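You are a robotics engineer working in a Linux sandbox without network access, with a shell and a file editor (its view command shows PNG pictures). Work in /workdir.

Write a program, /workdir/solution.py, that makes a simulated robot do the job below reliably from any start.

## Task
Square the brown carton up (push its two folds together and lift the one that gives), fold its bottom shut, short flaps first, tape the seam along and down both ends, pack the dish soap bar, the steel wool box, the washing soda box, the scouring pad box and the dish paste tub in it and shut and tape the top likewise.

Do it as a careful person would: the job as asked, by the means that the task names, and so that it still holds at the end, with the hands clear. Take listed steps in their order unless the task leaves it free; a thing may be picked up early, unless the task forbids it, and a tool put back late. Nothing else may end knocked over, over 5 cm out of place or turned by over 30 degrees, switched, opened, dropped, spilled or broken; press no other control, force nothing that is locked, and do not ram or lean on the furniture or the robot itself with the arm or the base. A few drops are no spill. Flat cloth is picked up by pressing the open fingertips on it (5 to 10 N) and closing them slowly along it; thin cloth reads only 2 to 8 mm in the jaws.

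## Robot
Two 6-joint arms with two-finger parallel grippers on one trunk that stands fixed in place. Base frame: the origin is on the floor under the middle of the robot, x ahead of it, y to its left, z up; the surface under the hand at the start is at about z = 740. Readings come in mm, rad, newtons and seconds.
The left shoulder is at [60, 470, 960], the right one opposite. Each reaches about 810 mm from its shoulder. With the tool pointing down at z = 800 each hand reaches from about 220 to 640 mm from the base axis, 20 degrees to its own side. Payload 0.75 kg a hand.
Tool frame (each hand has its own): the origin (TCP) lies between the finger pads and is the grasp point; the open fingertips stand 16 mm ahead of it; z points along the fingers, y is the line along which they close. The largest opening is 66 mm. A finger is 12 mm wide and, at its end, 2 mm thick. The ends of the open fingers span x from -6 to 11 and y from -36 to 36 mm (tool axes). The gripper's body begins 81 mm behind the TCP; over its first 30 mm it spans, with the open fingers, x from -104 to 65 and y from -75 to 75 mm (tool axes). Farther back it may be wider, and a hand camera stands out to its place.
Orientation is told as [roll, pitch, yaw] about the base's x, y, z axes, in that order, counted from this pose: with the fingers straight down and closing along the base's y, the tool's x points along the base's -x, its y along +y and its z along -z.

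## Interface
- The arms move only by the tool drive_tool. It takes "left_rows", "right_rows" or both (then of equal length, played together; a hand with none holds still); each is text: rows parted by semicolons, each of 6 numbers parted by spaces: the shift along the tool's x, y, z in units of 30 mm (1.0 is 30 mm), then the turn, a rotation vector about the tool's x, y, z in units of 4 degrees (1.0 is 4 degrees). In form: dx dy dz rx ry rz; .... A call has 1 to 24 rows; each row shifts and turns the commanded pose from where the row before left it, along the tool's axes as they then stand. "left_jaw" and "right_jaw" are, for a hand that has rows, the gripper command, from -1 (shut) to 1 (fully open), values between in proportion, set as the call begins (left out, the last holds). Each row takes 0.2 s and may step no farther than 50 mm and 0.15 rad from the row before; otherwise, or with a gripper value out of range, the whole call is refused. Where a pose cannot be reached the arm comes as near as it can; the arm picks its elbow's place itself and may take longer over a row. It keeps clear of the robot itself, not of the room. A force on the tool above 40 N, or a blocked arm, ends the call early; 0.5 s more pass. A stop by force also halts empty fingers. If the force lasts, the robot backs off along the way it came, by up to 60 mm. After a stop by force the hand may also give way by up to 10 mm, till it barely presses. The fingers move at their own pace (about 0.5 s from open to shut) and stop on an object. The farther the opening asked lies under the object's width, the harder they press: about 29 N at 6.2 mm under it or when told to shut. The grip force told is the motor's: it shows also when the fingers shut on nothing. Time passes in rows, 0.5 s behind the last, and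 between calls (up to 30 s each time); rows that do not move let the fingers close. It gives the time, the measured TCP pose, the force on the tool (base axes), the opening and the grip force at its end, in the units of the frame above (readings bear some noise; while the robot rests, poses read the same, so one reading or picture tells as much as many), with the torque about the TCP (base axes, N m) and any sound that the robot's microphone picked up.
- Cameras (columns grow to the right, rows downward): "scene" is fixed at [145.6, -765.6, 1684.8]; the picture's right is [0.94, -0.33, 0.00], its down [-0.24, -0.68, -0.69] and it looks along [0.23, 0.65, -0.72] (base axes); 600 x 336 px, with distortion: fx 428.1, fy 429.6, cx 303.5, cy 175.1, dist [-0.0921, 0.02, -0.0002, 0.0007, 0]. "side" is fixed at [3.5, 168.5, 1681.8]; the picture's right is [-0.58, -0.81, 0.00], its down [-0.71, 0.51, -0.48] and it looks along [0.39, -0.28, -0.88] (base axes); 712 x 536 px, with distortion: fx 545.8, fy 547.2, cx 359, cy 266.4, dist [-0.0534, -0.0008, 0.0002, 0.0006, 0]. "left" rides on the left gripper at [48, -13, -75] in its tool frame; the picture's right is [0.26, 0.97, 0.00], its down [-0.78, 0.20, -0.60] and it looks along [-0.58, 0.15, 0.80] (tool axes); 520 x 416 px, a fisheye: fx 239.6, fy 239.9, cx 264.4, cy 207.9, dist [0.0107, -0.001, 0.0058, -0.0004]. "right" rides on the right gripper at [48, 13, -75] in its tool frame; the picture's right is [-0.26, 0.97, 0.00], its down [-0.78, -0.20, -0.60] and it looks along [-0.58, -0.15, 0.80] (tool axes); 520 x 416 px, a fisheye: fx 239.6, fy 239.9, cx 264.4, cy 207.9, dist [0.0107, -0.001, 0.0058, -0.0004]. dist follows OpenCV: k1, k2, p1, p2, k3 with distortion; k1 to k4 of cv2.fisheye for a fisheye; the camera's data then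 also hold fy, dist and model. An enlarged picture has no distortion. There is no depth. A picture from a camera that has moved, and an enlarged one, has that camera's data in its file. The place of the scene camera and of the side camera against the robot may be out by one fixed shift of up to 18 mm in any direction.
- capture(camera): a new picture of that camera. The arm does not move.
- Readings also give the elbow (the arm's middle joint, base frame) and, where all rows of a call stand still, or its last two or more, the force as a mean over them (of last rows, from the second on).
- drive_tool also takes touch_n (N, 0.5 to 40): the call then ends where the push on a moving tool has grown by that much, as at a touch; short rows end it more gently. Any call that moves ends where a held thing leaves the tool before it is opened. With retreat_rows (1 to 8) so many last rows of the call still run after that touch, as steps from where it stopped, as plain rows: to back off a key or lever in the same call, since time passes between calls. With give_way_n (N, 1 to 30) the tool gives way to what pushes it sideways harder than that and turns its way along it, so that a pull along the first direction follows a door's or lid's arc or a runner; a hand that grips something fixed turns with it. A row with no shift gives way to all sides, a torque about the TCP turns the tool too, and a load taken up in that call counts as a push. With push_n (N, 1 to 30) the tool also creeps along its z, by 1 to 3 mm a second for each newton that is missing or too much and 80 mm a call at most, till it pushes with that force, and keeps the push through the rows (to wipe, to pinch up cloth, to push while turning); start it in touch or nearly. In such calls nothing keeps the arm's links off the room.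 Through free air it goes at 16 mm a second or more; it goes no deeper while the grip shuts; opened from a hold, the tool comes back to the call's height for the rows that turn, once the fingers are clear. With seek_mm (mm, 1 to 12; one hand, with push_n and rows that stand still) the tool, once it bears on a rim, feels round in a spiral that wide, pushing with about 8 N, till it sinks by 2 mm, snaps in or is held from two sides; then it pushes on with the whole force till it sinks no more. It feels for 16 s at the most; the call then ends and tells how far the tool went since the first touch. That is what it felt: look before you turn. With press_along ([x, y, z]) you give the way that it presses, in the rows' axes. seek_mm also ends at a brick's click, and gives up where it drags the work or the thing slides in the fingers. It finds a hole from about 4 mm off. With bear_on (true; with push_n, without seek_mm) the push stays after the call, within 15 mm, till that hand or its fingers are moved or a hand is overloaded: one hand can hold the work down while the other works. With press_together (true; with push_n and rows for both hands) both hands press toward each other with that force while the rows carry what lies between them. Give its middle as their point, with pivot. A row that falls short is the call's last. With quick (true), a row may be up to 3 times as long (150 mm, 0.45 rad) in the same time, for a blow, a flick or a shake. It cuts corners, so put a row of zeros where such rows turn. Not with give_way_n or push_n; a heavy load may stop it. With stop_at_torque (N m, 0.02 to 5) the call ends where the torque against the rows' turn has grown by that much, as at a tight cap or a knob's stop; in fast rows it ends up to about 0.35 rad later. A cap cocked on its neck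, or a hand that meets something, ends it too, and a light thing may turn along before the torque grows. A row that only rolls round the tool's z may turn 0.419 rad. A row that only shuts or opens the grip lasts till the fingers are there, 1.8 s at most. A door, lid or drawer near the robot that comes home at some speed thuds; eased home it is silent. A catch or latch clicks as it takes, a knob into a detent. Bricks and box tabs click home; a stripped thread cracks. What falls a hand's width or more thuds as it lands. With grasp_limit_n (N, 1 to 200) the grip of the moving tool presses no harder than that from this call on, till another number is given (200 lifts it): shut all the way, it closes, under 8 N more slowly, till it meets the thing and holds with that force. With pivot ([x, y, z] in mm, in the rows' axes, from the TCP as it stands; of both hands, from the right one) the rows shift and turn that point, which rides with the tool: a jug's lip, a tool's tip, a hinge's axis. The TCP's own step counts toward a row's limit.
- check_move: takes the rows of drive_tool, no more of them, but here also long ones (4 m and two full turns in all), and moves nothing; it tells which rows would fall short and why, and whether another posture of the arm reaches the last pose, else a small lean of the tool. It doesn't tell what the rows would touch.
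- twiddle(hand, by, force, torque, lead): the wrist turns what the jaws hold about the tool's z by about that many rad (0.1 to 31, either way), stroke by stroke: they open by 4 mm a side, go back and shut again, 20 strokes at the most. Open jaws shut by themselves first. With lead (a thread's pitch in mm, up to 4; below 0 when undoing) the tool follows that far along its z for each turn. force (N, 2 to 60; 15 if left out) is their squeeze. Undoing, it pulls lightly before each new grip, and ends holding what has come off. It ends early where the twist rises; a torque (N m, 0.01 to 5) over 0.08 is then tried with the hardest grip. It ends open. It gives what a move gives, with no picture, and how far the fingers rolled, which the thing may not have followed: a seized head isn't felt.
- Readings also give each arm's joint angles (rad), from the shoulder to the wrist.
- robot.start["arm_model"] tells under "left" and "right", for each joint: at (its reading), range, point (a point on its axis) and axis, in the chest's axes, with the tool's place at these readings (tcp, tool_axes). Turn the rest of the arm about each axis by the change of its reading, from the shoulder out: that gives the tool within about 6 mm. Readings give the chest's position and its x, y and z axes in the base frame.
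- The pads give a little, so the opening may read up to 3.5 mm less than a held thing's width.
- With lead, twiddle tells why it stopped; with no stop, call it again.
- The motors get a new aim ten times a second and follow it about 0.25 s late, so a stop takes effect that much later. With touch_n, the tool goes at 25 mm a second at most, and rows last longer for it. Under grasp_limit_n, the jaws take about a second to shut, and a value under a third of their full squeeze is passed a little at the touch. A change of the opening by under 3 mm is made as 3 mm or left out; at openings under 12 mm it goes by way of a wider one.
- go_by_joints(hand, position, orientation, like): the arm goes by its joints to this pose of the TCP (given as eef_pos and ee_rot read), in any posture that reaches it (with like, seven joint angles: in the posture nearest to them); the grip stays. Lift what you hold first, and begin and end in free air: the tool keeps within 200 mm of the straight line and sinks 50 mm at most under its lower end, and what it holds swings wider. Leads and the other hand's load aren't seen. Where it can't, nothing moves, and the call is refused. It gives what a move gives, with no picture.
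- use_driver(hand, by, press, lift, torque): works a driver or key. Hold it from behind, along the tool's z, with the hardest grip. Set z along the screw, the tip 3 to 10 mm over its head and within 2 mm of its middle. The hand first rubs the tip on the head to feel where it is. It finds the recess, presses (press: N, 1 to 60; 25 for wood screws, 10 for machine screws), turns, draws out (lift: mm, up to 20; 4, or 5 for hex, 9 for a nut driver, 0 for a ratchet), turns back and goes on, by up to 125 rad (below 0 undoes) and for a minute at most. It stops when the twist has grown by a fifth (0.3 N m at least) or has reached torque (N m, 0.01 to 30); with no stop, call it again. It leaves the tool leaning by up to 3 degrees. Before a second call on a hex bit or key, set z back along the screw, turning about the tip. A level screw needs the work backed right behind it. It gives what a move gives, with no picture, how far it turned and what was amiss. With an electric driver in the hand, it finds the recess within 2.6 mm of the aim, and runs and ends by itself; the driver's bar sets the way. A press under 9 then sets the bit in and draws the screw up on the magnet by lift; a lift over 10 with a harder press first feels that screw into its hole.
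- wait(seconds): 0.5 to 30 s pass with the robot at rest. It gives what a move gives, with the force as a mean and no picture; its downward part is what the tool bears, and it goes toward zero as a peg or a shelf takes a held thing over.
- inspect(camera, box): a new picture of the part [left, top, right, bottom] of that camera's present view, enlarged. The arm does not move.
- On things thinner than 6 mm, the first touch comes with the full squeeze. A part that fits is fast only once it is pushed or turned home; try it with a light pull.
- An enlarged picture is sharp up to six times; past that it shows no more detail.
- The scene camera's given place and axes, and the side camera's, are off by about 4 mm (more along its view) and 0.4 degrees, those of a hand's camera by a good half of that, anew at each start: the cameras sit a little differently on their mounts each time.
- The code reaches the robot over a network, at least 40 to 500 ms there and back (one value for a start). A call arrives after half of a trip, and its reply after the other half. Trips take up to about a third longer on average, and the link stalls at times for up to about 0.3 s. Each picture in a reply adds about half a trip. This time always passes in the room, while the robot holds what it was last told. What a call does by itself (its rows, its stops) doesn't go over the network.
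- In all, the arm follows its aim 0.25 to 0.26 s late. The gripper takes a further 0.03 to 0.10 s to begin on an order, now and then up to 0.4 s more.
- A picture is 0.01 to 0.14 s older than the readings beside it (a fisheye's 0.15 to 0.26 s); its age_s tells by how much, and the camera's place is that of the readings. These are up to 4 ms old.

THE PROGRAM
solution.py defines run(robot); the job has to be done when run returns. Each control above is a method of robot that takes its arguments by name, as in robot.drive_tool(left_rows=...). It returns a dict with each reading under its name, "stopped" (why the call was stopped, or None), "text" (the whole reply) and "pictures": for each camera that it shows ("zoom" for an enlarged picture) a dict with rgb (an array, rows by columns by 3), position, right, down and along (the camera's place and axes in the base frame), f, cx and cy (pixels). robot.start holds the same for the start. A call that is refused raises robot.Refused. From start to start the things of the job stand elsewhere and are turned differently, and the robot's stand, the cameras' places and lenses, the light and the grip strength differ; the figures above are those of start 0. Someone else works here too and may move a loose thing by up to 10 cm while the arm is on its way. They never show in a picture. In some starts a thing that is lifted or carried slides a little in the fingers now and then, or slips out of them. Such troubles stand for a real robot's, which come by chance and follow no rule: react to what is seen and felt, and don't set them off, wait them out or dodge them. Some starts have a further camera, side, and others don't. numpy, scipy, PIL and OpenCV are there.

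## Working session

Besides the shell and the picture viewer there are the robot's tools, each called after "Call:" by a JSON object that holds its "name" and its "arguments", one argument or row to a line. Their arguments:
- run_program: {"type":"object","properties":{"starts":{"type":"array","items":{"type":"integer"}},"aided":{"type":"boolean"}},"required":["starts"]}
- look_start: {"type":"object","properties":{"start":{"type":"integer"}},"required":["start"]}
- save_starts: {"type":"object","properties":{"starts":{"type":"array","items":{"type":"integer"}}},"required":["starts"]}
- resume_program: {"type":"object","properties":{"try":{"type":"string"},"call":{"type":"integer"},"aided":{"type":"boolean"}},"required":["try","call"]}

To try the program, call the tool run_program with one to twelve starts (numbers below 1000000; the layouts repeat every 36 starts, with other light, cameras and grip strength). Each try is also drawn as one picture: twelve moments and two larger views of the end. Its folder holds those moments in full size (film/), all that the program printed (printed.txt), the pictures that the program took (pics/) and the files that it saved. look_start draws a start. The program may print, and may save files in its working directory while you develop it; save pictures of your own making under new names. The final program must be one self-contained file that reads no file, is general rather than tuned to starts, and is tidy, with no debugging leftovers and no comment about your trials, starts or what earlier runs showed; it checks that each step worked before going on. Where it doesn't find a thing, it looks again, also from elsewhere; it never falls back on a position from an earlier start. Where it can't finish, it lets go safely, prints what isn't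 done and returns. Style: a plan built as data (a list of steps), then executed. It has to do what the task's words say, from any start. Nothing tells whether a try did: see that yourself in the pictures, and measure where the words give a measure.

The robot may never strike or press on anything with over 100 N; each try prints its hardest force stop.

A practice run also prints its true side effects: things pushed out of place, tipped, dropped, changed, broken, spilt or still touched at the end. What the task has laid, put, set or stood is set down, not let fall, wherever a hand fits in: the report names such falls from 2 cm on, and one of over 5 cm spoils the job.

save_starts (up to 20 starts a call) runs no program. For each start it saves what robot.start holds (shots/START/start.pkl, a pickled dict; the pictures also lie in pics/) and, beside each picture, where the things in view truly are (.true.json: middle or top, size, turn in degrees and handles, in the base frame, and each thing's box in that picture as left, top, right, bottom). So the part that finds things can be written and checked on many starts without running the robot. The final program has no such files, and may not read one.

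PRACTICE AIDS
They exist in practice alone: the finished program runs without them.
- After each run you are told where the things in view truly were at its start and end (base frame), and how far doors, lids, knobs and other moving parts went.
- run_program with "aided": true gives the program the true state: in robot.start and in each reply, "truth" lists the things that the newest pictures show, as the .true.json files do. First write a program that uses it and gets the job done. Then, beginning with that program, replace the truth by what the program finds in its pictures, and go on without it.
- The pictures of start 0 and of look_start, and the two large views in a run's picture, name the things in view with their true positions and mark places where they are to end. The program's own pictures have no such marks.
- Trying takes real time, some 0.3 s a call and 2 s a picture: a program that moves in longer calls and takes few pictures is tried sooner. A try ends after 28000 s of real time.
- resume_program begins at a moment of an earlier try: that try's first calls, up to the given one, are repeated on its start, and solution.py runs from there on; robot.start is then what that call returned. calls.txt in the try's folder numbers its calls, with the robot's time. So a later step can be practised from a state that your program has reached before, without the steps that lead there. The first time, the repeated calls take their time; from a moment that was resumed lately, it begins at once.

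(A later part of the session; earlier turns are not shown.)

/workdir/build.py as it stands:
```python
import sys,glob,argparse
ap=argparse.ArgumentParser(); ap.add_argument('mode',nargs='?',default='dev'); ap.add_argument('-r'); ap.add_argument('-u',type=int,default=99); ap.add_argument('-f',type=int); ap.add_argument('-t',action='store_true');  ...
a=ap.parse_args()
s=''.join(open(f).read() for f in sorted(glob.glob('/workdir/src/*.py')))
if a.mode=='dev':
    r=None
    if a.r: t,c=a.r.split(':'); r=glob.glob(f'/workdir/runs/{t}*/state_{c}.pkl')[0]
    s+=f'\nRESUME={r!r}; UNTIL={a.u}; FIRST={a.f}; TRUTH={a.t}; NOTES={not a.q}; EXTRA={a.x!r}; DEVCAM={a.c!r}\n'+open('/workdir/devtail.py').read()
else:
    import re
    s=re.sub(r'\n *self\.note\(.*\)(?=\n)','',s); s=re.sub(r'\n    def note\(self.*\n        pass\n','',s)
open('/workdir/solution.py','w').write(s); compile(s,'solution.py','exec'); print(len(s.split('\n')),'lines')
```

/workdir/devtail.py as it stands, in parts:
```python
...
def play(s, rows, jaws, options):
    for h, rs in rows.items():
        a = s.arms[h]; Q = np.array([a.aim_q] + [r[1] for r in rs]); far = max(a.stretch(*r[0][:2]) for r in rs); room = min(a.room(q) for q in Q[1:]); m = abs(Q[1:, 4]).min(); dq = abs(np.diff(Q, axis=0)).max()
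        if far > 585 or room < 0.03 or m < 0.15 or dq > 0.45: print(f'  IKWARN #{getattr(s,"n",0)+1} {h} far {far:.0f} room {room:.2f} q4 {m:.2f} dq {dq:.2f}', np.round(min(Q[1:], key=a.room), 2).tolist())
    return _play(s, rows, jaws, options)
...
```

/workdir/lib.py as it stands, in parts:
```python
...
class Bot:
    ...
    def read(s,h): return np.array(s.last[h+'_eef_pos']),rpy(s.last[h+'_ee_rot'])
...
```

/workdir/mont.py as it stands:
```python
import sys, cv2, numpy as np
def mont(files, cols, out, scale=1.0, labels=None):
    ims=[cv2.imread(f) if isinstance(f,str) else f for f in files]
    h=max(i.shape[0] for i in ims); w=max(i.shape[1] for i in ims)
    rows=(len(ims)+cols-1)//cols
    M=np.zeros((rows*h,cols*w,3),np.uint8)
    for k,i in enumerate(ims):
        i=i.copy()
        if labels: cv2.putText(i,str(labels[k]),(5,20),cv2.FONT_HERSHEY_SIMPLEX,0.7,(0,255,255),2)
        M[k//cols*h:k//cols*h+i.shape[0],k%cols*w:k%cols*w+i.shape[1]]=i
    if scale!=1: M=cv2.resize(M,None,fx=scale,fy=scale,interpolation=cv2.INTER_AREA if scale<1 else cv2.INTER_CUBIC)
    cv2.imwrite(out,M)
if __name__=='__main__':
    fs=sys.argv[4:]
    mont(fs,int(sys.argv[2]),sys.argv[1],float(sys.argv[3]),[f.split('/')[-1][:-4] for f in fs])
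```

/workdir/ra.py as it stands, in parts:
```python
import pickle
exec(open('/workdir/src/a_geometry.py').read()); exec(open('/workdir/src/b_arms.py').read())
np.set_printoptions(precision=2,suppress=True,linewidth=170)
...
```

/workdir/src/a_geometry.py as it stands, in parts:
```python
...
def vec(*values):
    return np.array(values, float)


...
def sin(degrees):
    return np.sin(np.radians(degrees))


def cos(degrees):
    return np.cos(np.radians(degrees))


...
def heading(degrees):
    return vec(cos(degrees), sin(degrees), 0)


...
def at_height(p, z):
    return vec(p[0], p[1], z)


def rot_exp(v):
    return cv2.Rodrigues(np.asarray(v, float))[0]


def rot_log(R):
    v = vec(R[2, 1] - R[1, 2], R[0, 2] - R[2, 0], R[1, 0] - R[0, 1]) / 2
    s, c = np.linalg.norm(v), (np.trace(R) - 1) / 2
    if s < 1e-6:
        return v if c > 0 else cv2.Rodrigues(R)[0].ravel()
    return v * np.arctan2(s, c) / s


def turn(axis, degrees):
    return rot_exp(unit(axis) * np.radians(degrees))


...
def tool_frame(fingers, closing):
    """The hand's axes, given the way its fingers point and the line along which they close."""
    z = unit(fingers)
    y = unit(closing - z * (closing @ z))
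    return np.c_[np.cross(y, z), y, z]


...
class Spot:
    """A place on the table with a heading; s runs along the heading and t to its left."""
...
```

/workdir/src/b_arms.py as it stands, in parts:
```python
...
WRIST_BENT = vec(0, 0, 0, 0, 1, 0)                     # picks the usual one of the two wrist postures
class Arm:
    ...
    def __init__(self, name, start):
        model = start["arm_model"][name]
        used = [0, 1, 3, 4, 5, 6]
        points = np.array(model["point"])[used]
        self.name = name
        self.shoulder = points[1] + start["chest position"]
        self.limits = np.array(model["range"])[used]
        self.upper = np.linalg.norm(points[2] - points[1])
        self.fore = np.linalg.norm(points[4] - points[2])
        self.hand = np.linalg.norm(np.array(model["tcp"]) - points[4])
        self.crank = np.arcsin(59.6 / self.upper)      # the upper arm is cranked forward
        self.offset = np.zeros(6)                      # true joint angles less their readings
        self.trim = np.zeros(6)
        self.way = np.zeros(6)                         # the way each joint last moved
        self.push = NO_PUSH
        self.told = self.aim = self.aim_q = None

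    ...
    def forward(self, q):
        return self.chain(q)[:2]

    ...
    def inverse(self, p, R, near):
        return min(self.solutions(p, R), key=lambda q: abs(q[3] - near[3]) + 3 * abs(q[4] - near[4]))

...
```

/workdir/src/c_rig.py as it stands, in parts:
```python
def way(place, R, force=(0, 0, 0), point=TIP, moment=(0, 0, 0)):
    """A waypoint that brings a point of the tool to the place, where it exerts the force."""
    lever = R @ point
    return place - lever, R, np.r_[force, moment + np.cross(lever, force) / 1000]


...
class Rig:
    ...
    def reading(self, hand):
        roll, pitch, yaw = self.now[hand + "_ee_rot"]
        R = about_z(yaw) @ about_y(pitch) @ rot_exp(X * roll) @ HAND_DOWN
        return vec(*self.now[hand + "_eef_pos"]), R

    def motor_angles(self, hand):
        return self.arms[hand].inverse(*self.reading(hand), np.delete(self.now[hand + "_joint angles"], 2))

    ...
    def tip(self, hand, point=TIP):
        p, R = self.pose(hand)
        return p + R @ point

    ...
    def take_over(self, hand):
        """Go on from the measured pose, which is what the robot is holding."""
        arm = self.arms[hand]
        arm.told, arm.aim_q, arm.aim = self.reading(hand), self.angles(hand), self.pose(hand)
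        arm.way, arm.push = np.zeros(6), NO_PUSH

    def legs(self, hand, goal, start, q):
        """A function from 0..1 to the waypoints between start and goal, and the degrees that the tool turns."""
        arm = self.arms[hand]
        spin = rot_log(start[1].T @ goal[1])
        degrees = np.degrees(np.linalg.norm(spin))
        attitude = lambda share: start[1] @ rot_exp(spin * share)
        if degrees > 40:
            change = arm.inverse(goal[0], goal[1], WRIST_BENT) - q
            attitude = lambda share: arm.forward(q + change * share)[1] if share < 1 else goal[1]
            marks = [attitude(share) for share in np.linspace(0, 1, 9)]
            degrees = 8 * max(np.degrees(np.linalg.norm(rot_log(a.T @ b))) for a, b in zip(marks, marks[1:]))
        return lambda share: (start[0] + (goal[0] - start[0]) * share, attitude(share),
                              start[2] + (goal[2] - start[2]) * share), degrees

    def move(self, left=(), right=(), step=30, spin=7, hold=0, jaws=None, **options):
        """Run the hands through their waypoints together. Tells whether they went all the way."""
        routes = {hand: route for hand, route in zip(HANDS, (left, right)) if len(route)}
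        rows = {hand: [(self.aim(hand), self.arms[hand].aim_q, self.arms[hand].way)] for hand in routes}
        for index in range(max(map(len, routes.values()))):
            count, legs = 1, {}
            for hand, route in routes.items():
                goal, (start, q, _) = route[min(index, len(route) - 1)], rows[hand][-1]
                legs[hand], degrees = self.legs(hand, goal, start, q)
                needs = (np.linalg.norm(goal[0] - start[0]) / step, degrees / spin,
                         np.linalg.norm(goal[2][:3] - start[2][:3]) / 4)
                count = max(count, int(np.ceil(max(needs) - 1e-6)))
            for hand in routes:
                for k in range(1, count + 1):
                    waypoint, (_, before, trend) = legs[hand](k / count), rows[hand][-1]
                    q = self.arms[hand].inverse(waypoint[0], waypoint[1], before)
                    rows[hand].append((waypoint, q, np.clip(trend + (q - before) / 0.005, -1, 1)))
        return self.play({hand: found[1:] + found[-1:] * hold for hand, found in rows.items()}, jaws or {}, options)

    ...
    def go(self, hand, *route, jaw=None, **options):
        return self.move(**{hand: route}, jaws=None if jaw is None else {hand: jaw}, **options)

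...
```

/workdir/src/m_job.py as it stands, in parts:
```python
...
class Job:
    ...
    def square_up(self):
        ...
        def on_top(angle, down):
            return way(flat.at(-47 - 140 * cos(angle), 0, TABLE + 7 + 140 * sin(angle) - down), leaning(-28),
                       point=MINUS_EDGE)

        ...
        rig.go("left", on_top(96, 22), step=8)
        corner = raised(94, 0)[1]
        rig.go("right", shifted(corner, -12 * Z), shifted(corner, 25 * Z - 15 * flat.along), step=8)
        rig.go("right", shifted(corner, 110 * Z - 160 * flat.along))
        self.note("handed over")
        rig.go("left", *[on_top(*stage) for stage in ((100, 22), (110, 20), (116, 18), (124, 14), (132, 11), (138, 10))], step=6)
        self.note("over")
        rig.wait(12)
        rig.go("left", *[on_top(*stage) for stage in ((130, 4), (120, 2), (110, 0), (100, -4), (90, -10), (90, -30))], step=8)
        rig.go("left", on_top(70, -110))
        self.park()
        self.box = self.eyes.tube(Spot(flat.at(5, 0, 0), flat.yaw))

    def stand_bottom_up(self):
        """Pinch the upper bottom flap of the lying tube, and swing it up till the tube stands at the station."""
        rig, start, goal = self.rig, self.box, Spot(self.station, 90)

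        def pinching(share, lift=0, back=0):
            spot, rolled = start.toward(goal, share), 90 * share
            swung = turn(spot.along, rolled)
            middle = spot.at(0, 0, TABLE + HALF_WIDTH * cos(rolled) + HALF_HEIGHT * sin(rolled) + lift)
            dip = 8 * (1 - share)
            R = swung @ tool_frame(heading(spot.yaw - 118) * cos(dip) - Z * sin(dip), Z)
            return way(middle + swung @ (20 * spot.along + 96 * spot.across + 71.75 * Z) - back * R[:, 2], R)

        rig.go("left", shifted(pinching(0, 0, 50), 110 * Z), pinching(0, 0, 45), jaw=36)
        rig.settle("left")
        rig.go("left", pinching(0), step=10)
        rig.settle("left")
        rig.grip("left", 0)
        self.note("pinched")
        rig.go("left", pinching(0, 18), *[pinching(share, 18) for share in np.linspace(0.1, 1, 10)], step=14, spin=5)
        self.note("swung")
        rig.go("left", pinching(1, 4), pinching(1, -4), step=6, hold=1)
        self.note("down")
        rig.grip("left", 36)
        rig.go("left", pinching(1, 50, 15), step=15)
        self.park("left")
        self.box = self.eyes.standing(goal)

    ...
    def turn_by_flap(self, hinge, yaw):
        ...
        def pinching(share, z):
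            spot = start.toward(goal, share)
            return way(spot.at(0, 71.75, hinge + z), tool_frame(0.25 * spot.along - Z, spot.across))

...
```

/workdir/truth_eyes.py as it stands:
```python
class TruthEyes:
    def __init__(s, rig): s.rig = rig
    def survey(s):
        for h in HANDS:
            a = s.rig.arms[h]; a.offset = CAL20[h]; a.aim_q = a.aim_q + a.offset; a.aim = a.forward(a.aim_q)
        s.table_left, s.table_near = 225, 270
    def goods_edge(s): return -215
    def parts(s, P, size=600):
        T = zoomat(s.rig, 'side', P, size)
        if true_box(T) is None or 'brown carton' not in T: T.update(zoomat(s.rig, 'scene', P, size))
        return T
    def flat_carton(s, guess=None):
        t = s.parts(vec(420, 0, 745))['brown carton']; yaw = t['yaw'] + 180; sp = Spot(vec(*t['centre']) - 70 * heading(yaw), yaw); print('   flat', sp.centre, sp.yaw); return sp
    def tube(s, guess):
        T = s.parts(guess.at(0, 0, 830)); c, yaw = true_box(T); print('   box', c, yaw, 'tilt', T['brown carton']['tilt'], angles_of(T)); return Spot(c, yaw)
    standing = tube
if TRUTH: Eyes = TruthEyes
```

Call:
{"name": "run_program", "arguments": {
  "starts": [20],
  "aided": true
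}}

```text
start 20: the program ran to its end; ended at 146 s after 68 calls; force stops 0; side effects: none; picture: runs/052_start20/film.png
truly, at the start (base frame, mm): brown carton middle [441.0, 70.0, 742.0], turned -90.0 degrees; dish soap bar middle [344.0, -255.0, 755.0], turned -88.0 degrees; brown carton inside top [396.0, 70.0, 813.0], turned -90.0 degrees; steel wool box middle [425.0, -255.0, 760.0], turned -92.0 degrees; washing soda box middle [506.0, -255.0, 758.0], turned -89.0 degrees; scouring pad box middle [587.0, -255.0, 759.0], turned -91.0 degrees; dish paste tub middle [650.0, -343.0, 759.0], turned -104.0 degrees; brown carton left wall middle [441.0, 100.0, 748.0], turned to 2.0 degrees (shut 90.0, open 0.0); brown carton left bottom flap middle [359.0, 100.0, 748.0], turned to 0.0 degrees (shut 90.0, open 0.0); folded blue t-shirt middle [461.0, -424.0, 770.0], turned -89.0 degrees; brown carton front bottom flap middle [355.0, 70.0, 742.0], turned to 0.0 degrees (shut 90.0, open 0.0); folded cream t-shirt middle [467.0, -419.0, 750.0], turned -91.0 degrees; brown carton left top flap middle [523.0, 100.0, 748.0], turned to 0.0 degrees (shut 90.0, open 0.0); brown carton front top flap middle [527.0, 70.0, 742.0], turned to 0.0 degrees (shut 90.0, open 0.0); brown carton back wall middle [441.0, -70.0, 751.0], turned to 178.0 degrees (shut 90.0, open 0.0); brown carton back bottom flap middle [355.0, -70.0, 751.0], turned to 0.0 degrees (shut 90.0, open 0.0)
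truly, at the end (base frame, mm): brown carton middle [413.0, 31.0, 742.0], turned -91.0 degrees; dish soap bar middle [344.0, -255.0, 755.0], turned -88.0 degrees; brown carton inside top [368.0, 32.0, 813.0], turned -91.0 degrees; steel wool box middle [425.0, -255.0, 760.0], turned -92.0 degrees; washing soda box middle [506.0, -255.0, 758.0], turned -89.0 degrees; scouring pad box middle [587.0, -255.0, 759.0], turned -91.0 degrees; dish paste tub middle [650.0, -343.0, 759.0], turned -104.0 degrees; brown carton back bottom flap middle [327.0, 38.0, 884.0], turned to 1.6 degrees (shut 90.0, open 0.0); brown carton back wall middle [413.0, 37.0, 885.0], turned to 87.9 degrees (shut 90.0, open 0.0); brown carton right bottom flap middle [328.0, -66.0, 814.0], turned to 0.0 degrees (shut 90.0, open 0.0); brown carton right wall middle [411.0, -68.0, 814.0], turned to 92.1 degrees (shut 90.0, open 0.0); brown carton back top flap middle [499.0, 35.0, 885.0], turned to 0.0 degrees (shut 90.0, open 0.0); brown carton right top flap middle [493.0, -70.0, 814.0], turned to 0.0 degrees (shut 90.0, open 0.0); brown carton left bottom flap middle [332.0, 137.0, 814.0], turned to -0.0 degrees (shut 90.0, open 0.0); brown carton front bottom flap middle [326.0, 33.0, 742.0], turned to 0.2 degrees (shut 90.0, open 0.0); brown carton left wall middle [415.0, 136.0, 814.0], turned to 92.1 degrees (shut 90.0, open 0.0)
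truly, parts that move: brown carton left wall turns from 90 (shut) to 0 (open) degrees: 2 at the start, 2 to 135 on the way, 92.1 at the end; brown carton left bottom flap turns from 90 (shut) to 0 (open) degrees: 0 at the start, 0 to 0 on the way, -0 at the end; brown carton front bottom flap turns from 90 (shut) to 0 (open) degrees: 0 at the start, 0 to 0.2 on the way, 0.2 at the end; brown carton left top flap turns from 90 (shut) to 0 (open) degrees: 0 at the start, 0 to 0 on the way, -0 at the end; brown carton front top flap turns from 90 (shut) to 0 (open) degrees: 0 at the start, 0 to 0.2 on the way, 0.2 at the end; brown carton back wall turns from 90 (shut) to 0 (open) degrees: 178 at the start, 45 to 178 on the way, 87.9 at the end; brown carton back bottom flap turns from 90 (shut) to 0 (open) degrees: 0 at the start, 0 to 1.6 on the way, 1.6 at the end; brown carton right bottom flap turns from 90 (shut) to 0 (open) degrees: -0 at the start, -0 to -0 on the way, 0 at the end
. 10.] r[415.4 -59.9 880.5] d[ 5.8 11.2 30.9] F[-4. -2. 21.] Kw=81 Lw=99 Rw=99 box[410.   38.  816.5] 89 tilt2
#22 handed over: l[409.1 -21.4 890.2] d[-0.1 -5.3 22.7] F[-0.  1. 16.] r[ 407.4 -221.3  988.8] d[-1.6  0.8  0.1] F[7. 3. 0.] Kw=84 Lw=96 Rw=96 box[409.5  36.  813. ] 90 tilt0
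#24 over: l[409.2  67.4 849.6] d[ 0.  -6.  15.8] F[ 6. -7.  5.] r[ 406.4 -222.   988.8] d[-2.6  0.1  0.1] F[ 4.  2. -1.] Kw=45 Lw=135 Rw=135 box[409.5  82.  793. ] 89 tilt0
  IKWARN #27 left far 607 room 0.16 q4 1.15 dq 0.51 [-0.9, 1.0, 0.2, -0.29, 1.55, -2.53]
  IKWARN #28 left far 587 room 0.48 q4 0.99 dq 0.50 [-0.9, 0.74, 0.69, -0.28, 1.32, -2.35]
   box [410.  34. 814.] 89.0 tilt 0 Kw=88 Lw=92 Rw=92
== 2 square the carton up done at call 29 t=75
  [31] left hand out of reach, approached as far as the arm can: row 1 (row 1: the arm would meet the robot's body; short by 8.0 mm and 0.017 rad)
  [33] left hand out of reach, approached as far as the arm can: row 1 (row 1: the arm would meet the robot's body; short by 12.0 mm and 0.017 rad)
#36 pinched: l[275.9  75.7 895.7] d[-0.   0.1 -0.1] F[0. 1. 8.] Kw=88 Lw=92 Rw=92 box[410.  34. 814.] 89 tilt0
#39 swung: l[457.8  33.4 959.1] d[  1.2   2.9 -15.3] F[-10.   8.  -3.] Kw=89 Lw=91 Rw=91 box[412.  33. 814.] 89 tilt0
#41 down: l[457.1  34.7 932.7] d[  0.6   4.2 -19.6] F[ 3. -2.  3.] Kw=89 Lw=91 Rw=91 box[412.  33. 814.] 89 tilt0
   box [412.  33. 814.] 89.0 tilt 0 Kw=89 Lw=91 Rw=91
== 3 stand it bottom up done at call 45 t=100
#50 30: l[409.7 115.7 940. ] d[-3.8 -3.6 -0.7] F[-5.  6. -1.] r[407.1 -50.  936.8] d[-3.3  3.5 -3.9] F[-7. -5. -0.] Kw=89 Lw=91 Rw=91 box[412.  33. 814.] 89 tilt0
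#52 90: l[413.  100.1 904.6] d[-0.1  1.3 -6.4] F[-7.  6. -1.] r[411.  -35.  902.2] d[ 0.2 -1.9 -8.7] F[-7. -8. -2.] Kw=89 Lw=91 Rw=91 box[412.  33. 814.] 89 tilt0
#54 over: l[414.4 113.9 886.9] d[0.8 1.7 7.1] F[ 3. -9. 12.] r[413.9 -46.1 884.8] d[3.  0.3 5.1] F[ 5. 12. 10.] Kw=86 Lw=94 Rw=94 box[412.   37.  813.5] 89 tilt0
   box [413.  34. 814.] 89.0 tilt 0 Kw=88 Lw=92 Rw=92
== 4 fold the short bottom flaps done at call 58 t=132
  IKWARN #59 right far 594 room 0.49 q4 1.09 dq 0.31 [1.02, 0.73, 0.6, 0.12, 1.6, -0.52]
  IKWARN #60 right far 594 room 0.49 q4 1.60 dq 0.00 [1.02, 0.73, 0.6, 0.12, 1.6, -0.52]
  IKWARN #61 right far 588 room 0.52 q4 1.38 dq 0.09 [1.02, 0.71, 0.69, 0.12, 1.54, -0.53]
#68 turned: r[333.  -41.6 951.9] d[-1.2 -0.8 -0.1] F[-6. -7. -2.] Kw=88 Lw=92 Rw=92 box[413.  34. 814.] 89 tilt0
== 5 turn the carton done at call 68 t=146
```

```bash
cd /workdir; cat > x.py <<'E'
def check(h,wp):
    p,R=rig.arms[h].told; out=[]
    w=' '.join(f'{x:.5f}' for x in np.r_[R.T@(wp[0]-p)/30,np.degrees(rot_log(R.T@wp[1]))/4])
    r=robot_.check_move(**{h+'_rows':w}); return r['text']
robot_=rig.robot
first=1
for az,dip,y,z in((-28,8,70,890),(-28,8,170,890),(-28,20,70,890),(-45,8,70,890),(-55,8,70,890),(-28,8,70,930),(-90,8,140,830)):
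    R=tool_frame(heading(az)*cos(dip)-Z*sin(dip),Z); res=''
    for x in range(340,199,-20):
        t=check('left',way(vec(x,y,z),R))
        if first: print(t[:600]); first=0
        res+=f' {x}:'+('B' if 'body' in t else 'x' if 'short' in t else '.')
    print(az,dip,y,z,res)
E
python3 build.py -t -r 052:29 -x /workdir/x.py
```

```text
607 lines
```

Call:
{"name": "resume_program", "arguments": {
  "try": "052_start20",
  "call": 29,
  "aided": true
}}

```text
start 20: the program ran to its end; ended at 80 s after 56 calls; force stops 0; side effects: none; picture: runs/053_start20/film.png
truly, at the start (base frame, mm): brown carton middle [441.0, 70.0, 742.0], turned -90.0 degrees; dish soap bar middle [344.0, -255.0, 755.0], turned -88.0 degrees; brown carton inside top [396.0, 70.0, 813.0], turned -90.0 degrees; steel wool box middle [425.0, -255.0, 760.0], turned -92.0 degrees; washing soda box middle [506.0, -255.0, 758.0], turned -89.0 degrees; scouring pad box middle [587.0, -255.0, 759.0], turned -91.0 degrees; dish paste tub middle [650.0, -343.0, 759.0], turned -104.0 degrees; brown carton left wall middle [441.0, 100.0, 748.0], turned to 2.0 degrees (shut 90.0, open 0.0); brown carton left bottom flap middle [359.0, 100.0, 748.0], turned to 0.0 degrees (shut 90.0, open 0.0); folded blue t-shirt middle [461.0, -424.0, 770.0], turned -89.0 degrees; brown carton front bottom flap middle [355.0, 70.0, 742.0], turned to 0.0 degrees (shut 90.0, open 0.0); folded cream t-shirt middle [467.0, -419.0, 750.0], turned -91.0 degrees; brown carton left top flap middle [523.0, 100.0, 748.0], turned to 0.0 degrees (shut 90.0, open 0.0); brown carton front top flap middle [527.0, 70.0, 742.0], turned to 0.0 degrees (shut 90.0, open 0.0); brown carton back wall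 middle [441.0, -70.0, 751.0], turned to 178.0 degrees (shut 90.0, open 0.0); brown carton back bottom flap middle [355.0, -70.0, 751.0], turned to 0.0 degrees (shut 90.0, open 0.0)
truly, at the end (base frame, mm): brown carton middle [410.0, 31.0, 742.0], turned -91.0 degrees; dish soap bar middle [344.0, -255.0, 755.0], turned -88.0 degrees; brown carton inside top [365.0, 32.0, 813.0], turned -91.0 degrees; steel wool box middle [425.0, -255.0, 760.0], turned -92.0 degrees; washing soda box middle [506.0, -255.0, 758.0], turned -89.0 degrees; scouring pad box middle [587.0, -255.0, 759.0], turned -91.0 degrees; dish paste tub middle [650.0, -343.0, 759.0], turned -104.0 degrees; brown carton left bottom flap middle [329.0, 137.0, 814.0], turned to -0.0 degrees (shut 90.0, open 0.0); folded blue t-shirt middle [461.0, -424.0, 770.0], turned -89.0 degrees; brown carton left wall middle [411.0, 136.0, 814.0], turned to 92.1 degrees (shut 90.0, open 0.0); folded cream t-shirt middle [467.0, -419.0, 750.0], turned -91.0 degrees; brown carton back bottom flap middle [323.0, 38.0, 885.0], turned to 0.0 degrees (shut 90.0, open 0.0); brown carton right bottom flap middle [326.0, -67.0, 814.0], turned to 0.0 degrees (shut 90.0, open 0.0); brown carton back wall middle [410.0, 37.0, 885.0], turned to 87.9 degrees (shut 90.0, open 0.0); brown carton left top flap middle [493.0, 135.0, 814.0], turned to -0.0 degrees (shut 90.0, open 0.0); brown carton right wall middle [409.0, -68.0, 814.0], turned to 92.1 degrees (shut 90.0, open 0.0)
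truly, parts that move: brown carton left wall turns from 90 (shut) to 0 (open) degrees: 2 at the start, 2 to 135 on the way, 92.1 at the end; brown carton left bottom flap turns from 90 (shut) to 0 (open) degrees: 0 at the start, 0 to 0 on the way, -0 at the end; brown carton front bottom flap turns from 90 (shut) to 0 (open) degrees: 0 at the start, 0 to 0.2 on the way, 0.2 at the end; brown carton left top flap turns from 90 (shut) to 0 (open) degrees: 0 at the start, 0 to 0 on the way, -0 at the end; brown carton front top flap turns from 90 (shut) to 0 (open) degrees: 0 at the start, 0 to 0.2 on the way, 0.2 at the end; brown carton back wall turns from 90 (shut) to 0 (open) degrees: 178 at the start, 45 to 178 on the way, 87.9 at the end; brown carton back bottom flap turns from 90 (shut) to 0 (open) degrees: 0 at the start, 0 to 0 on the way, 0 at the end; brown carton right bottom flap turns from 90 (shut) to 0 (open) degrees: -0 at the start, -0 to -0 on the way, 0 at the end
every row is in reach
-28 8 70 890  340:. 320:. 300:. 280:. 260:. 240:. 220:. 200:B
-28 8 170 890  340:. 320:. 300:. 280:. 260:B 240:B 220:B 200:B
-28 20 70 890  340:. 320:. 300:. 280:. 260:. 240:. 220:. 200:.
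-45 8 70 890  340:. 320:. 300:. 280:. 260:. 240:. 220:. 200:.
-55 8 70 890  340:x 320:. 300:. 280:. 260:. 240:. 220:. 200:.
-28 8 70 930  340:. 320:. 300:. 280:. 260:. 240:. 220:. 200:.
-90 8 140 830  340:x 320:x 300:x 280:x 260:x 240:x 220:B 200:x
```

```bash
cd /workdir; python3 - <<'E'
s=open('/workdir/src/c_rig.py').read()
a=s.index("    def legs(self"); b=s.index("    def move(self")
s=s[:a]+'''    def leg(self, hand, start, q, goal):
        """The way between two waypoints, as a function of the share done: straight, or by the joints in a wide turn."""
        arm = self.arms[hand]
        spin = rot_log(start[1].T @ goal[1])
        change = arm.inverse(goal[0], goal[1], WRIST_BENT) - q

        def at(share):
            p, R = start[0] + (goal[0] - start[0]) * share, start[1] @ rot_exp(spin * share)
            if np.linalg.norm(spin) > 0.7 and 0 < share < 1:
                swung, R = arm.forward(q + change * share)
                p = at_height(swung, max(swung[2], p[2]))
            return p, R, start[2] + (goal[2] - start[2]) * share
        return at

'''+s[b:]
s=s.replace('''                legs[hand], degrees = self.legs(hand, goal, start, q)
                needs = (np.linalg.norm(goal[0] - start[0]) / step, degrees / spin,
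                         np.linalg.norm(goal[2][:3] - start[2][:3]) / 4)
                count = max(count, int(np.ceil(max(needs) - 1e-6)))
''','''                legs[hand] = self.leg(hand, start, q, goal)
                marks = [legs[hand](share) for share in np.linspace(0, 1, 7)]
                for a, b in zip(marks, marks[1:]):
                    needs = (np.linalg.norm(b[0] - a[0]) / step, np.degrees(np.linalg.norm(rot_log(a[1].T @ b[1]))) / spin,
                             np.linalg.norm(b[2][:3] - a[2][:3]) / 4)
                    count = max(count, int(np.ceil(6 * max(needs) - 1e-6)))
''')
open('/workdir/src/c_rig.py','w').write(s)
s=open('/workdir/src/m_job.py').read()
s=s.replace("swung @ (20 * spot.along","swung @ (aside * spot.along").replace('''        rig, start, goal = self.rig, self.box, Spot(self.station, 90)

        def pinching(share, lift''','''        rig, start, goal = self.rig, self.box, Spot(self.station, 90)
        aside = np.clip(60 - start.centre[1], -40, 20)

        def pinching(share, lift''')
s=s.replace('''        rig.go("left", on_top(70, -110))
''','''        rig.go("left", on_top(120, -110))
''').replace("((130, 4), (120, 2), (110, 0), (100, -4), (90, -10), (90, -30))","((130, 4), (120, 2), (110, 0), (100, -4), (94, -10), (100, -30))")
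s=s.replace("tool_frame(0.25 * spot.along - Z, spot.across))","tool_frame(0.45 * spot.along - Z, spot.across))")
open('/workdir/src/m_job.py','w').write(s)
s=open('/workdir/devtail.py').read()
s=s.replace("if far > 585 or","near = min(np.hypot(*(r[0][0] - a.hand * r[0][1][:, 2] - a.shoulder)[:2]) for r in rs)\n        if near < 200 or far > 585 or").replace("far {far:.0f}","near {near:.0f} far {far:.0f}")
open('/workdir/devtail.py','w').write(s)
E
python3 build.py -t -r 052:29
```

```text
611 lines
```

Call:
{"name": "resume_program", "arguments": {
  "try": "052_start20",
  "call": 29,
  "aided": true
}}

```text
start 20: the program ran to its end; ended at 151 s after 43 calls; force stops 0; side effects: none; picture: runs/054_start20/film.png
truly, at the start (base frame, mm): brown carton middle [441.0, 70.0, 742.0], turned -90.0 degrees; dish soap bar middle [344.0, -255.0, 755.0], turned -88.0 degrees; brown carton inside top [396.0, 70.0, 813.0], turned -90.0 degrees; steel wool box middle [425.0, -255.0, 760.0], turned -92.0 degrees; washing soda box middle [506.0, -255.0, 758.0], turned -89.0 degrees; scouring pad box middle [587.0, -255.0, 759.0], turned -91.0 degrees; dish paste tub middle [650.0, -343.0, 759.0], turned -104.0 degrees; brown carton left wall middle [441.0, 100.0, 748.0], turned to 2.0 degrees (shut 90.0, open 0.0); brown carton left bottom flap middle [359.0, 100.0, 748.0], turned to 0.0 degrees (shut 90.0, open 0.0); folded blue t-shirt middle [461.0, -424.0, 770.0], turned -89.0 degrees; brown carton front bottom flap middle [355.0, 70.0, 742.0], turned to 0.0 degrees (shut 90.0, open 0.0); folded cream t-shirt middle [467.0, -419.0, 750.0], turned -91.0 degrees; brown carton left top flap middle [523.0, 100.0, 748.0], turned to 0.0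 degrees (shut 90.0, open 0.0); brown carton front top flap middle [527.0, 70.0, 742.0], turned to 0.0 degrees (shut 90.0, open 0.0); brown carton back wall middle [441.0, -70.0, 751.0], turned to 178.0 degrees (shut 90.0, open 0.0); brown carton back bottom flap middle [355.0, -70.0, 751.0], turned to 0.0 degrees (shut 90.0, open 0.0)
truly, at the end (base frame, mm): brown carton middle [421.0, 31.0, 742.0], turned -93.0 degrees; dish soap bar middle [344.0, -255.0, 755.0], turned -88.0 degrees; steel wool box middle [425.0, -255.0, 760.0], turned -92.0 degrees; washing soda box middle [506.0, -255.0, 758.0], turned -89.0 degrees; scouring pad box middle [587.0, -255.0, 759.0], turned -91.0 degrees; dish paste tub middle [650.0, -343.0, 759.0], turned -104.0 degrees; brown carton back bottom flap middle [335.0, 39.0, 884.0], turned to 1.5 degrees (shut 90.0, open 0.0); brown carton back wall middle [421.0, 35.0, 885.0], turned to 88.5 degrees (shut 90.0, open 0.0); brown carton right bottom flap middle [334.0, -65.0, 814.0], turned to 0.0 degrees (shut 90.0, open 0.0); brown carton right wall middle [416.0, -69.0, 814.0], turned to 91.5 degrees (shut 90.0, open 0.0); brown carton back top flap middle [508.0, 30.0, 885.0], turned to 0.0 degrees (shut 90.0, open 0.0); brown carton right top flap middle [498.0, -73.0, 814.0], turned to 0.0 degrees (shut 90.0, open 0.0); brown carton left bottom flap middle [344.0, 139.0, 814.0], turned to -0.0 degrees (shut 90.0, open 0.0); brown carton front bottom flap middle [335.0, 35.0, 742.0], turned to 0.2 degrees (shut 90.0, open 0.0); brown carton left wall middle [427.0, 135.0, 814.0], turned to 91.5 degrees (shut 90.0, open 0.0); brown carton left top flap middle [509.0, 130.0, 814.0], turned to -0.0 degrees (shut 90.0, open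 0.0)
truly, parts that move: brown carton left wall turns from 90 (shut) to 0 (open) degrees: 2 at the start, 2 to 92.1 on the way, 91.5 at the end; brown carton left bottom flap turns from 90 (shut) to 0 (open) degrees: 0 at the start, 0 to 0 on the way, -0 at the end; brown carton front bottom flap turns from 90 (shut) to 0 (open) degrees: 0 at the start, 0 to 0.2 on the way, 0.2 at the end; brown carton left top flap turns from 90 (shut) to 0 (open) degrees: 0 at the start, 0 to 0 on the way, -0 at the end; brown carton front top flap turns from 90 (shut) to 0 (open) degrees: 0 at the start, 0 to 0.2 on the way, 0.2 at the end; brown carton back wall turns from 90 (shut) to 0 (open) degrees: 178 at the start, 87.9 to 178 on the way, 88.5 at the end; brown carton back bottom flap turns from 90 (shut) to 0 (open) degrees: 0 at the start, 0 to 1.5 on the way, 1.5 at the end; brown carton right bottom flap turns from 90 (shut) to 0 (open) degrees: 0 at the start, 0 to 0 on the way, 0 at the end
  [32] left hand out of reach, approached as far as the arm can: row 1 (row 1: the arm would meet the robot's body; short by 4.0 mm and 0.0 rad)
  [34] left hand out of reach, approached as far as the arm can: row 1 (row 1: the arm would meet the robot's body; short by 13.0 mm and 0.017 rad)
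#37 pinched: l[274.8  77.2 895.6] d[-0.1  0.1 -0.2] F[ 0. -1.  6.] Kw=88 Lw=92 Rw=92 box[410.  34. 814.] 89 tilt0
#40 swung: l[459.   34.4 957.2] d[  2.4   3.9 -17.2] F[-9.  7. -4.] Kw=92 Lw=88 Rw=88 box[420.   28.5 814. ] 87 tilt0
#42 down: l[458.3  34.7 936. ] d[  1.9   4.1 -16.3] F[ 2. -1.  3.] Kw=92 Lw=88 Rw=88 box[420.   28.5 814. ] 87 tilt0
   box [420.   28.5 814. ] 87.0 tilt 0 Kw=92 Lw=88 Rw=88
== 3 stand it bottom up done at call 46 t=102
#52 30: l[419.  109.6 940.4] d[-5.4 -5.1 -0.3] F[-6.  5. -1.] r[413.2 -52.9 940.8] d[-2.2  4.7  0.1] F[-7. -7. -2.] Kw=92 Lw=88 Rw=88 box[420.   28.5 814. ] 87 tilt0
#54 90: l[421.7  95.1 905.6] d[-1.6  0.9 -5.4] F[-8.  7. -2.] r[418.5 -37.6 905.6] d[ 2.  -0.2 -5.4] F[-7. -8. -2.] Kw=92 Lw=88 Rw=88 box[420.   28.5 814. ] 87 tilt0
#56 over: l[425.  105.8 887.1] d[ 0.8 -1.8  7.4] F[  4. -10.  10.] r[421.  -52.2 885.3] d[ 5.  -1.4  5.6] F[ 5. 13.  9.] Kw=91 Lw=89 Rw=89 box[420.   29.5 814. ] 87 tilt0
   box [421.5  33.  814. ] 87.0 tilt 0 Kw=88 Lw=92 Rw=92
== 4 fold the short bottom flaps done at call 60 t=135
#72 turned: r[334.4 -40.7 950.7] d[ 0.1  0.  -1.3] F[ 6.  7. -0.] Kw=88 Lw=92 Rw=92 box[421.5  33.  814. ] 87 tilt0
== 5 turn the carton done at call 72 t=151
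```

View /workdir/runs/054_start20/037_n_pinched.png

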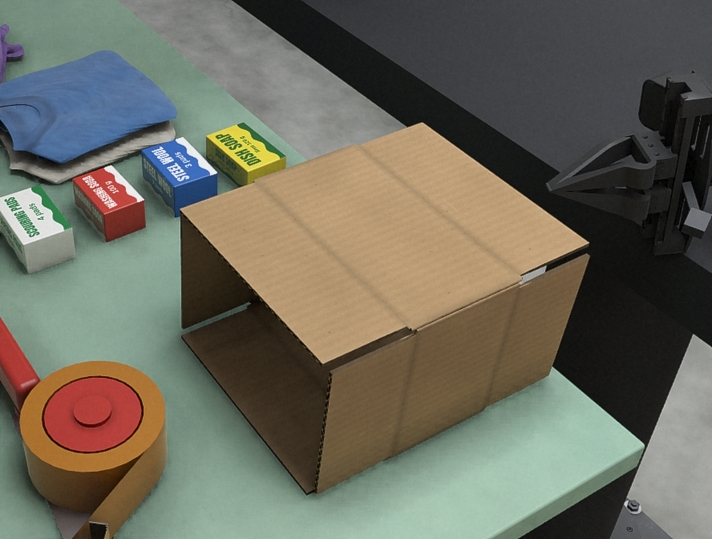

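```bash
cd /workdir; sed -n 28,38p runs/054_start20/calls.txt; python3 mont.py v/m.png 3 0.7 shots/{0,1,2,5,7,9}/pics/000_scene.png
```

```text
28 75.4 s drive_tool
29 75.5 s inspect
30 78.7 s drive_tool
31 81.7 s drive_tool
32 82.5 s drive_tool
33 83.3 s go_by_joints
34 84.1 s drive_tool
35 84.8 s go_by_joints
36 86.0 s drive_tool
37 86.5 s inspect
38 90.1 s drive_tool
```

```bash
cd /workdir; cat > x.py <<'E'
h='left'; rig.take_over(h); print(rig.now['left_joint angles'],rig.now['left_elbow'],rig.tip(h))
def check(wp):
    p,R=rig.arms[h].told
    w=' '.join(f'{x:.5f}' for x in np.r_[R.T@(wp[0]-p)/30,np.degrees(rot_log(R.T@wp[1]))/4])
    t=rig.robot.check_move(**{h+'_rows':w})['text']; return 'B' if 'body' in t else 'x' if 'short' in t else '.'
for az,dip,y in((-28,8,75),(-28,8,170),(-45,8,75),(-28,20,75),(-28,20,170)):
    R=tool_frame(heading(az)*cos(dip)-Z*sin(dip),Z); print(az,dip,y)
    for z in(930,910,890,870): print('  ',z,''.join(check(way(vec(x,y,z),R)) for x in range(340,199,-20)))
E
python3 build.py -t -r 052:29 -x /workdir/x.py
```

```text
611 lines
```

Call:
{"name": "resume_program", "arguments": {
  "try": "054_start20",
  "call": 30
}}

```text
start 20: the program ran to its end; ended at 90 s after 160 calls; force stops 0; side effects: none; picture: runs/055_start20/film.png
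truly, at the start (base frame, mm): brown carton middle [441.0, 70.0, 742.0], turned -90.0 degrees; dish soap bar middle [344.0, -255.0, 755.0], turned -88.0 degrees; brown carton inside top [396.0, 70.0, 813.0], turned -90.0 degrees; steel wool box middle [425.0, -255.0, 760.0], turned -92.0 degrees; washing soda box middle [506.0, -255.0, 758.0], turned -89.0 degrees; scouring pad box middle [587.0, -255.0, 759.0], turned -91.0 degrees; dish paste tub middle [650.0, -343.0, 759.0], turned -104.0 degrees; brown carton left wall middle [441.0, 100.0, 748.0], turned to 2.0 degrees (shut 90.0, open 0.0); brown carton left bottom flap middle [359.0, 100.0, 748.0], turned to 0.0 degrees (shut 90.0, open 0.0); folded blue t-shirt middle [461.0, -424.0, 770.0], turned -89.0 degrees; brown carton front bottom flap middle [355.0, 70.0, 742.0], turned to 0.0 degrees (shut 90.0, open 0.0); folded cream t-shirt middle [467.0, -419.0, 750.0], turned -91.0 degrees; brown carton left top flap middle [523.0, 100.0, 748.0], turned to 0.0 degrees (shut 90.0, open 0.0); brown carton front top flap middle [527.0, 70.0, 742.0], turned to 0.0 degrees (shut 90.0, open 0.0); brown carton back wall middle [441.0, -70.0, 751.0], turned to 178.0 degrees (shut 90.0, open 0.0); brown carton back bottom flap middle [355.0, -70.0, 751.0], turned to 0.0 degrees (shut 90.0, open 0.0)
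truly, at the end (base frame, mm): brown carton middle [410.0, 31.0, 742.0], turned -91.0 degrees; dish soap bar middle [344.0, -255.0, 755.0], turned -88.0 degrees; steel wool box middle [425.0, -255.0, 760.0], turned -92.0 degrees; washing soda box middle [506.0, -255.0, 758.0], turned -89.0 degrees; scouring pad box middle [587.0, -255.0, 759.0], turned -91.0 degrees; dish paste tub middle [650.0, -343.0, 759.0], turned -104.0 degrees; brown carton left bottom flap middle [329.0, 137.0, 814.0], turned to -0.0 degrees (shut 90.0, open 0.0); brown carton left wall middle [411.0, 136.0, 814.0], turned to 92.1 degrees (shut 90.0, open 0.0); brown carton back bottom flap middle [323.0, 38.0, 885.0], turned to 0.0 degrees (shut 90.0, open 0.0); brown carton back wall middle [410.0, 37.0, 885.0], turned to 87.9 degrees (shut 90.0, open 0.0); brown carton left top flap middle [493.0, 135.0, 814.0], turned to -0.0 degrees (shut 90.0, open 0.0); brown carton back top flap middle [496.0, 36.0, 885.0], turned to 0.0 degrees (shut 90.0, open 0.0); folded blue t-shirt middle [461.0, -424.0, 770.0], turned -89.0 degrees; folded cream t-shirt middle [467.0, -419.0, 750.0], turned -91.0 degrees; brown carton right bottom flap middle [326.0, -67.0, 814.0], turned to 0.0 degrees (shut 90.0, open 0.0); brown carton front bottom flap middle [323.0, 32.0, 742.0], turned to 0.2 degrees (shut 90.0, open 0.0)
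truly, parts that move: brown carton left wall turns from 90 (shut) to 0 (open) degrees: 2 at the start, 2 to 92.1 on the way, 92.1 at the end; brown carton left bottom flap turns from 90 (shut) to 0 (open) degrees: 0 at the start, 0 to 0 on the way, -0 at the end; brown carton front bottom flap turns from 90 (shut) to 0 (open) degrees: 0 at the start, 0 to 0.2 on the way, 0.2 at the end; brown carton left top flap turns from 90 (shut) to 0 (open) degrees: 0 at the start, 0 to 0 on the way, -0 at the end; brown carton front top flap turns from 90 (shut) to 0 (open) degrees: 0 at the start, 0 to 0 on the way, 0 at the end; brown carton back wall turns from 90 (shut) to 0 (open) degrees: 178 at the start, 87.9 to 178 on the way, 87.9 at the end; brown carton back bottom flap turns from 90 (shut) to 0 (open) degrees: 0 at the start, 0 to 0 on the way, 0 at the end; brown carton right bottom flap turns from 90 (shut) to 0 (open) degrees: 0 at the start, 0 to 0 on the way, 0 at the end
[1.1, -0.182, 0.0, 2.26, -1.122, 1.115, 0.426] [62.0, 466.1, 1266.1] [ 357.2  267.1 1005.5]
-28 8 75
   930 ........
   910 ........
   890 ...BBBBB
   870 ...BBBBB
-28 8 170
   930 ........
   910 ........
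   890 ...BBBBB
   870 ...BBBBB
-45 8 75
   930 ........
   910 ........
   890 ...BBBBB
   870 ...BBBBB
-28 20 75
   930 ........
   910 ........
   890 ........
   870 ...BBBBB
-28 20 170
   930 ........
   910 ........
   890 ........
   870 ...BBBBB
```

```bash
cd /workdir
python3 - <<'E'
s=open('/workdir/src/m_job.py').read()
s=s.replace("dip = 8 * (1 - share)","dip = 20 * (1 - share)")
open('/workdir/src/m_job.py','w').write(s)
s=open('/workdir/src/b_arms.py').read()
s=s.replace("        self.offset = np.zeros(6) ","        self.signs = vec(-1, 1, 1, -1, 1, -1) if name == \"left\" else np.ones(6)   # the left arm counts mirrored\n        self.offset = np.zeros(6) ")
open('/workdir/src/b_arms.py','w').write(s)
s=open('/workdir/src/c_rig.py').read()
s=s.replace('''        return self.arms[hand].inverse(*self.reading(hand), np.delete(self.now[hand + "_joint angles"], 2))''','''        arm = self.arms[hand]
        return arm.inverse(*self.reading(hand), arm.signs * np.delete(self.now[hand + "_joint angles"], 2))''')
open('/workdir/src/c_rig.py','w').write(s)
E
python3 build.py -t
```

```text
613 lines
```

Call:
{"name": "run_program", "arguments": {
  "starts": [20],
  "aided": true
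}}

```text
start 20: the program ran to its end; ended at 149 s after 70 calls; force stops 0; side effects: ct box front bottom is still touched; picture: runs/056_start20/film.png
truly, at the start (base frame, mm): brown carton middle [441.0, 70.0, 742.0], turned -90.0 degrees; dish soap bar middle [344.0, -255.0, 755.0], turned -88.0 degrees; brown carton inside top [396.0, 70.0, 813.0], turned -90.0 degrees; steel wool box middle [425.0, -255.0, 760.0], turned -92.0 degrees; washing soda box middle [506.0, -255.0, 758.0], turned -89.0 degrees; scouring pad box middle [587.0, -255.0, 759.0], turned -91.0 degrees; dish paste tub middle [650.0, -343.0, 759.0], turned -104.0 degrees; brown carton left wall middle [441.0, 100.0, 748.0], turned to 2.0 degrees (shut 90.0, open 0.0); brown carton left bottom flap middle [359.0, 100.0, 748.0], turned to 0.0 degrees (shut 90.0, open 0.0); folded blue t-shirt middle [461.0, -424.0, 770.0], turned -89.0 degrees; brown carton front bottom flap middle [355.0, 70.0, 742.0], turned to 0.0 degrees (shut 90.0, open 0.0); folded cream t-shirt middle [467.0, -419.0, 750.0], turned -91.0 degrees; brown carton left top flap middle [523.0, 100.0, 748.0], turned to 0.0 degrees (shut 90.0, open 0.0); brown carton front top flap middle [527.0, 70.0, 742.0], turned to 0.0 degrees (shut 90.0, open 0.0); brown carton back wall middle [441.0, -70.0, 751.0], turned to 178.0 degrees (shut 90.0, open 0.0); brown carton back bottom flap middle [355.0, -70.0, 751.0], turned to 0.0 degrees (shut 90.0, open 0.0)
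truly, at the end (base frame, mm): brown carton middle [333.0, -39.0, 863.0], turned -45.0 degrees; dish soap bar middle [344.0, -255.0, 755.0], turned -88.0 degrees; brown carton inside top [384.0, 11.0, 907.0], turned -45.0 degrees; steel wool box middle [425.0, -255.0, 760.0], turned -92.0 degrees; washing soda box middle [506.0, -255.0, 758.0], turned -89.0 degrees; scouring pad box middle [587.0, -255.0, 759.0], turned -91.0 degrees; dish paste tub middle [650.0, -343.0, 759.0], turned -104.0 degrees; brown carton front bottom flap middle [333.0, -39.0, 949.0], turned to -0.7 degrees (shut 90.0, open 0.0); brown carton right bottom flap middle [434.0, -37.0, 910.0], turned to 88.8 degrees (shut 90.0, open 0.0); brown carton left bottom flap middle [339.0, 55.0, 910.0], turned to 89.3 degrees (shut 90.0, open 0.0); brown carton back bottom flap middle [440.0, 57.0, 948.0], turned to 0.9 degrees (shut 90.0, open 0.0); brown carton right wall middle [458.0, -64.0, 862.0], turned to 87.2 degrees (shut 90.0, open 0.0); brown carton left wall middle [315.0, 81.0, 863.0], turned to 87.2 degrees (shut 90.0, open 0.0); brown carton back wall middle [439.0, 57.0, 862.0], turned to 92.8 degrees (shut 90.0, open 0.0); brown carton front top flap middle [332.0, -39.0, 777.0], turned to 0.3 degrees (shut 90.0, open 0.0); brown carton right top flap middle [457.0, -64.0, 780.0], turned to 0.0 degrees (shut 90.0, open 0.0)
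truly, parts that move: brown carton left wall turns from 90 (shut) to 0 (open) degrees: 2 at the start, 2 to 135 on the way, 87.2 at the end; brown carton left bottom flap turns from 90 (shut) to 0 (open) degrees: 0 at the start, 0 to 147.6 on the way, 89.3 at the end; brown carton front bottom flap turns from 90 (shut) to 0 (open) degrees: 0 at the start, -0.7 to 0.2 on the way, -0.7 at the end; brown carton left top flap turns from 90 (shut) to 0 (open) degrees: 0 at the start, 0 to 0 on the way, -0 at the end; brown carton front top flap turns from 90 (shut) to 0 (open) degrees: 0 at the start, 0 to 1.4 on the way, 0.3 at the end; brown carton back wall turns from 90 (shut) to 0 (open) degrees: 178 at the start, 45 to 178 on the way, 92.8 at the end; brown carton back bottom flap turns from 90 (shut) to 0 (open) degrees: 0 at the start, -11.8 to 1 on the way, 0.9 at the end; brown carton right bottom flap turns from 90 (shut) to 0 (open) degrees: -0 at the start, -0 to 147.3 on the way, 88.8 at the end
   flat [441.   0.   0.] 90.0
== 0 look the table over done at call 2 t=2
   flat [410.  22.   0.] 90.0
== 1 line the flat carton up done at call 8 t=17
#13 opened: l[417.  194.6 742.4] d[ 6.8 14.   3.2] F[-11.  23.  14.] r[ 416.3 -153.1  764.2] d[  6.3 -15.2  -7.3] F[ -0. -14.  -5.] Kw=170 Lw=10 Rw=10 box[411.5  20.5 756.5] 90 tilt0
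#16 up: l[416.9 135.8 744.2] d[6.7 7.5 3.1] F[-4. 11.  9.] r[415.8 -60.4 880.5] d[ 5.2 10.8 31. ] F[-5. -1. 21.] Kw=81 Lw=99 Rw=99 box[411.5  38.  816.5] 90 tilt2
#22 handed over: l[410.4 -21.4 890.1] d[ 0.2 -5.2 22.6] F[-5.  6. 14.] r[ 408.3 -221.4  989. ] d[-1.8  0.6  0.3] F[8. 2. 0.] Kw=84 Lw=96 Rw=96 box[412.   36.5 813. ] 90 tilt0
#24 over: l[410.   67.4 849.6] d[-0.2 -5.9 15.7] F[ 6. -9.  6.] r[ 407.4 -222.1  989.4] d[-2.6 -0.1  0.7] F[ 6.  3. -1.] Kw=45 Lw=135 Rw=135 box[411.  82. 793.] 89 tilt0
   box [412.  33. 814.] 89.0 tilt 0 Kw=88 Lw=92 Rw=92
== 2 square the carton up done at call 29 t=75
#39 pinched: l[318.1  54.9 893.9] d[1.7 0.3 8.5] F[ 1. -1.  3.] Kw=89 Kb=-12 Lw=91 Rw=91 box[413.   31.  814.5] 89 tilt0
#42 swung: l[456.1  30.7 971.6] d[-0.6  0.6 -2.8] F[-9.  7. -3.] Kw=92 Lw=88 Rw=88 box[387.   14.  871.5] 90 tilt87
#44 down: l[460.7  30.2 957.8] d[3.9 0.5 5.2] F[ 8. -3. 15.] Kw=92 Lw=88 Rw=88 box[387.  13. 863.] 91 tilt91
   box [383.  13. 861.] 91.0 tilt 90 Lw=88 Rw=88
== 3 stand it bottom up done at call 48 t=104
#53 30: l[383.2 100.5 943.5] d[1.6 1.2 2.8] F[-8. 12.  1.] r[387.2 -75.4 941.8] d[ 2.6 -2.   1.1] F[ -5. -10.   3.] Kw=91 Lb=27 Rb=24 Lw=89 Rw=89 box[385.  13. 861.] 90 tilt90
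#55 90: l[382.3  78.4 916.2] d[ 0.3 -0.3  5.2] F[-6.  6.  3.] r[386.2 -52.1 911.4] d[2.1 0.6 0.4] F[-3. -5.  4.] Kw=90 Lb=81 Rb=86 Lw=90 Rw=90 box[384.  13. 861.] 90 tilt90
#57 over: l[383.   94.  881.9] d[1.3 1.6 2.1] F[  5. -15.   6.] r[386.8 -66.8 877.3] d[ 2.5 -0.3 -2.4] F[ 6. 16.  6.] Kw=90 Lb=148 Rb=147 Lw=90 Rw=90 box[385.  13. 861.] 90 tilt90
   box [384.5  11.5 861. ] 90.0 tilt 90 Lb=89 Rb=89 Lw=90 Rw=90
== 4 fold the short bottom flaps done at call 61 t=135
#70 turned: r[334.1 -40.5 952. ] d[-0.2  0.2 -0. ] F[-8. -8. -0.] Kw=93 Lb=89 Rb=89 Lw=87 Rw=87 box[386.5   8.5 862.5] 135 tilt90
== 5 turn the carton done at call 70 t=149
```

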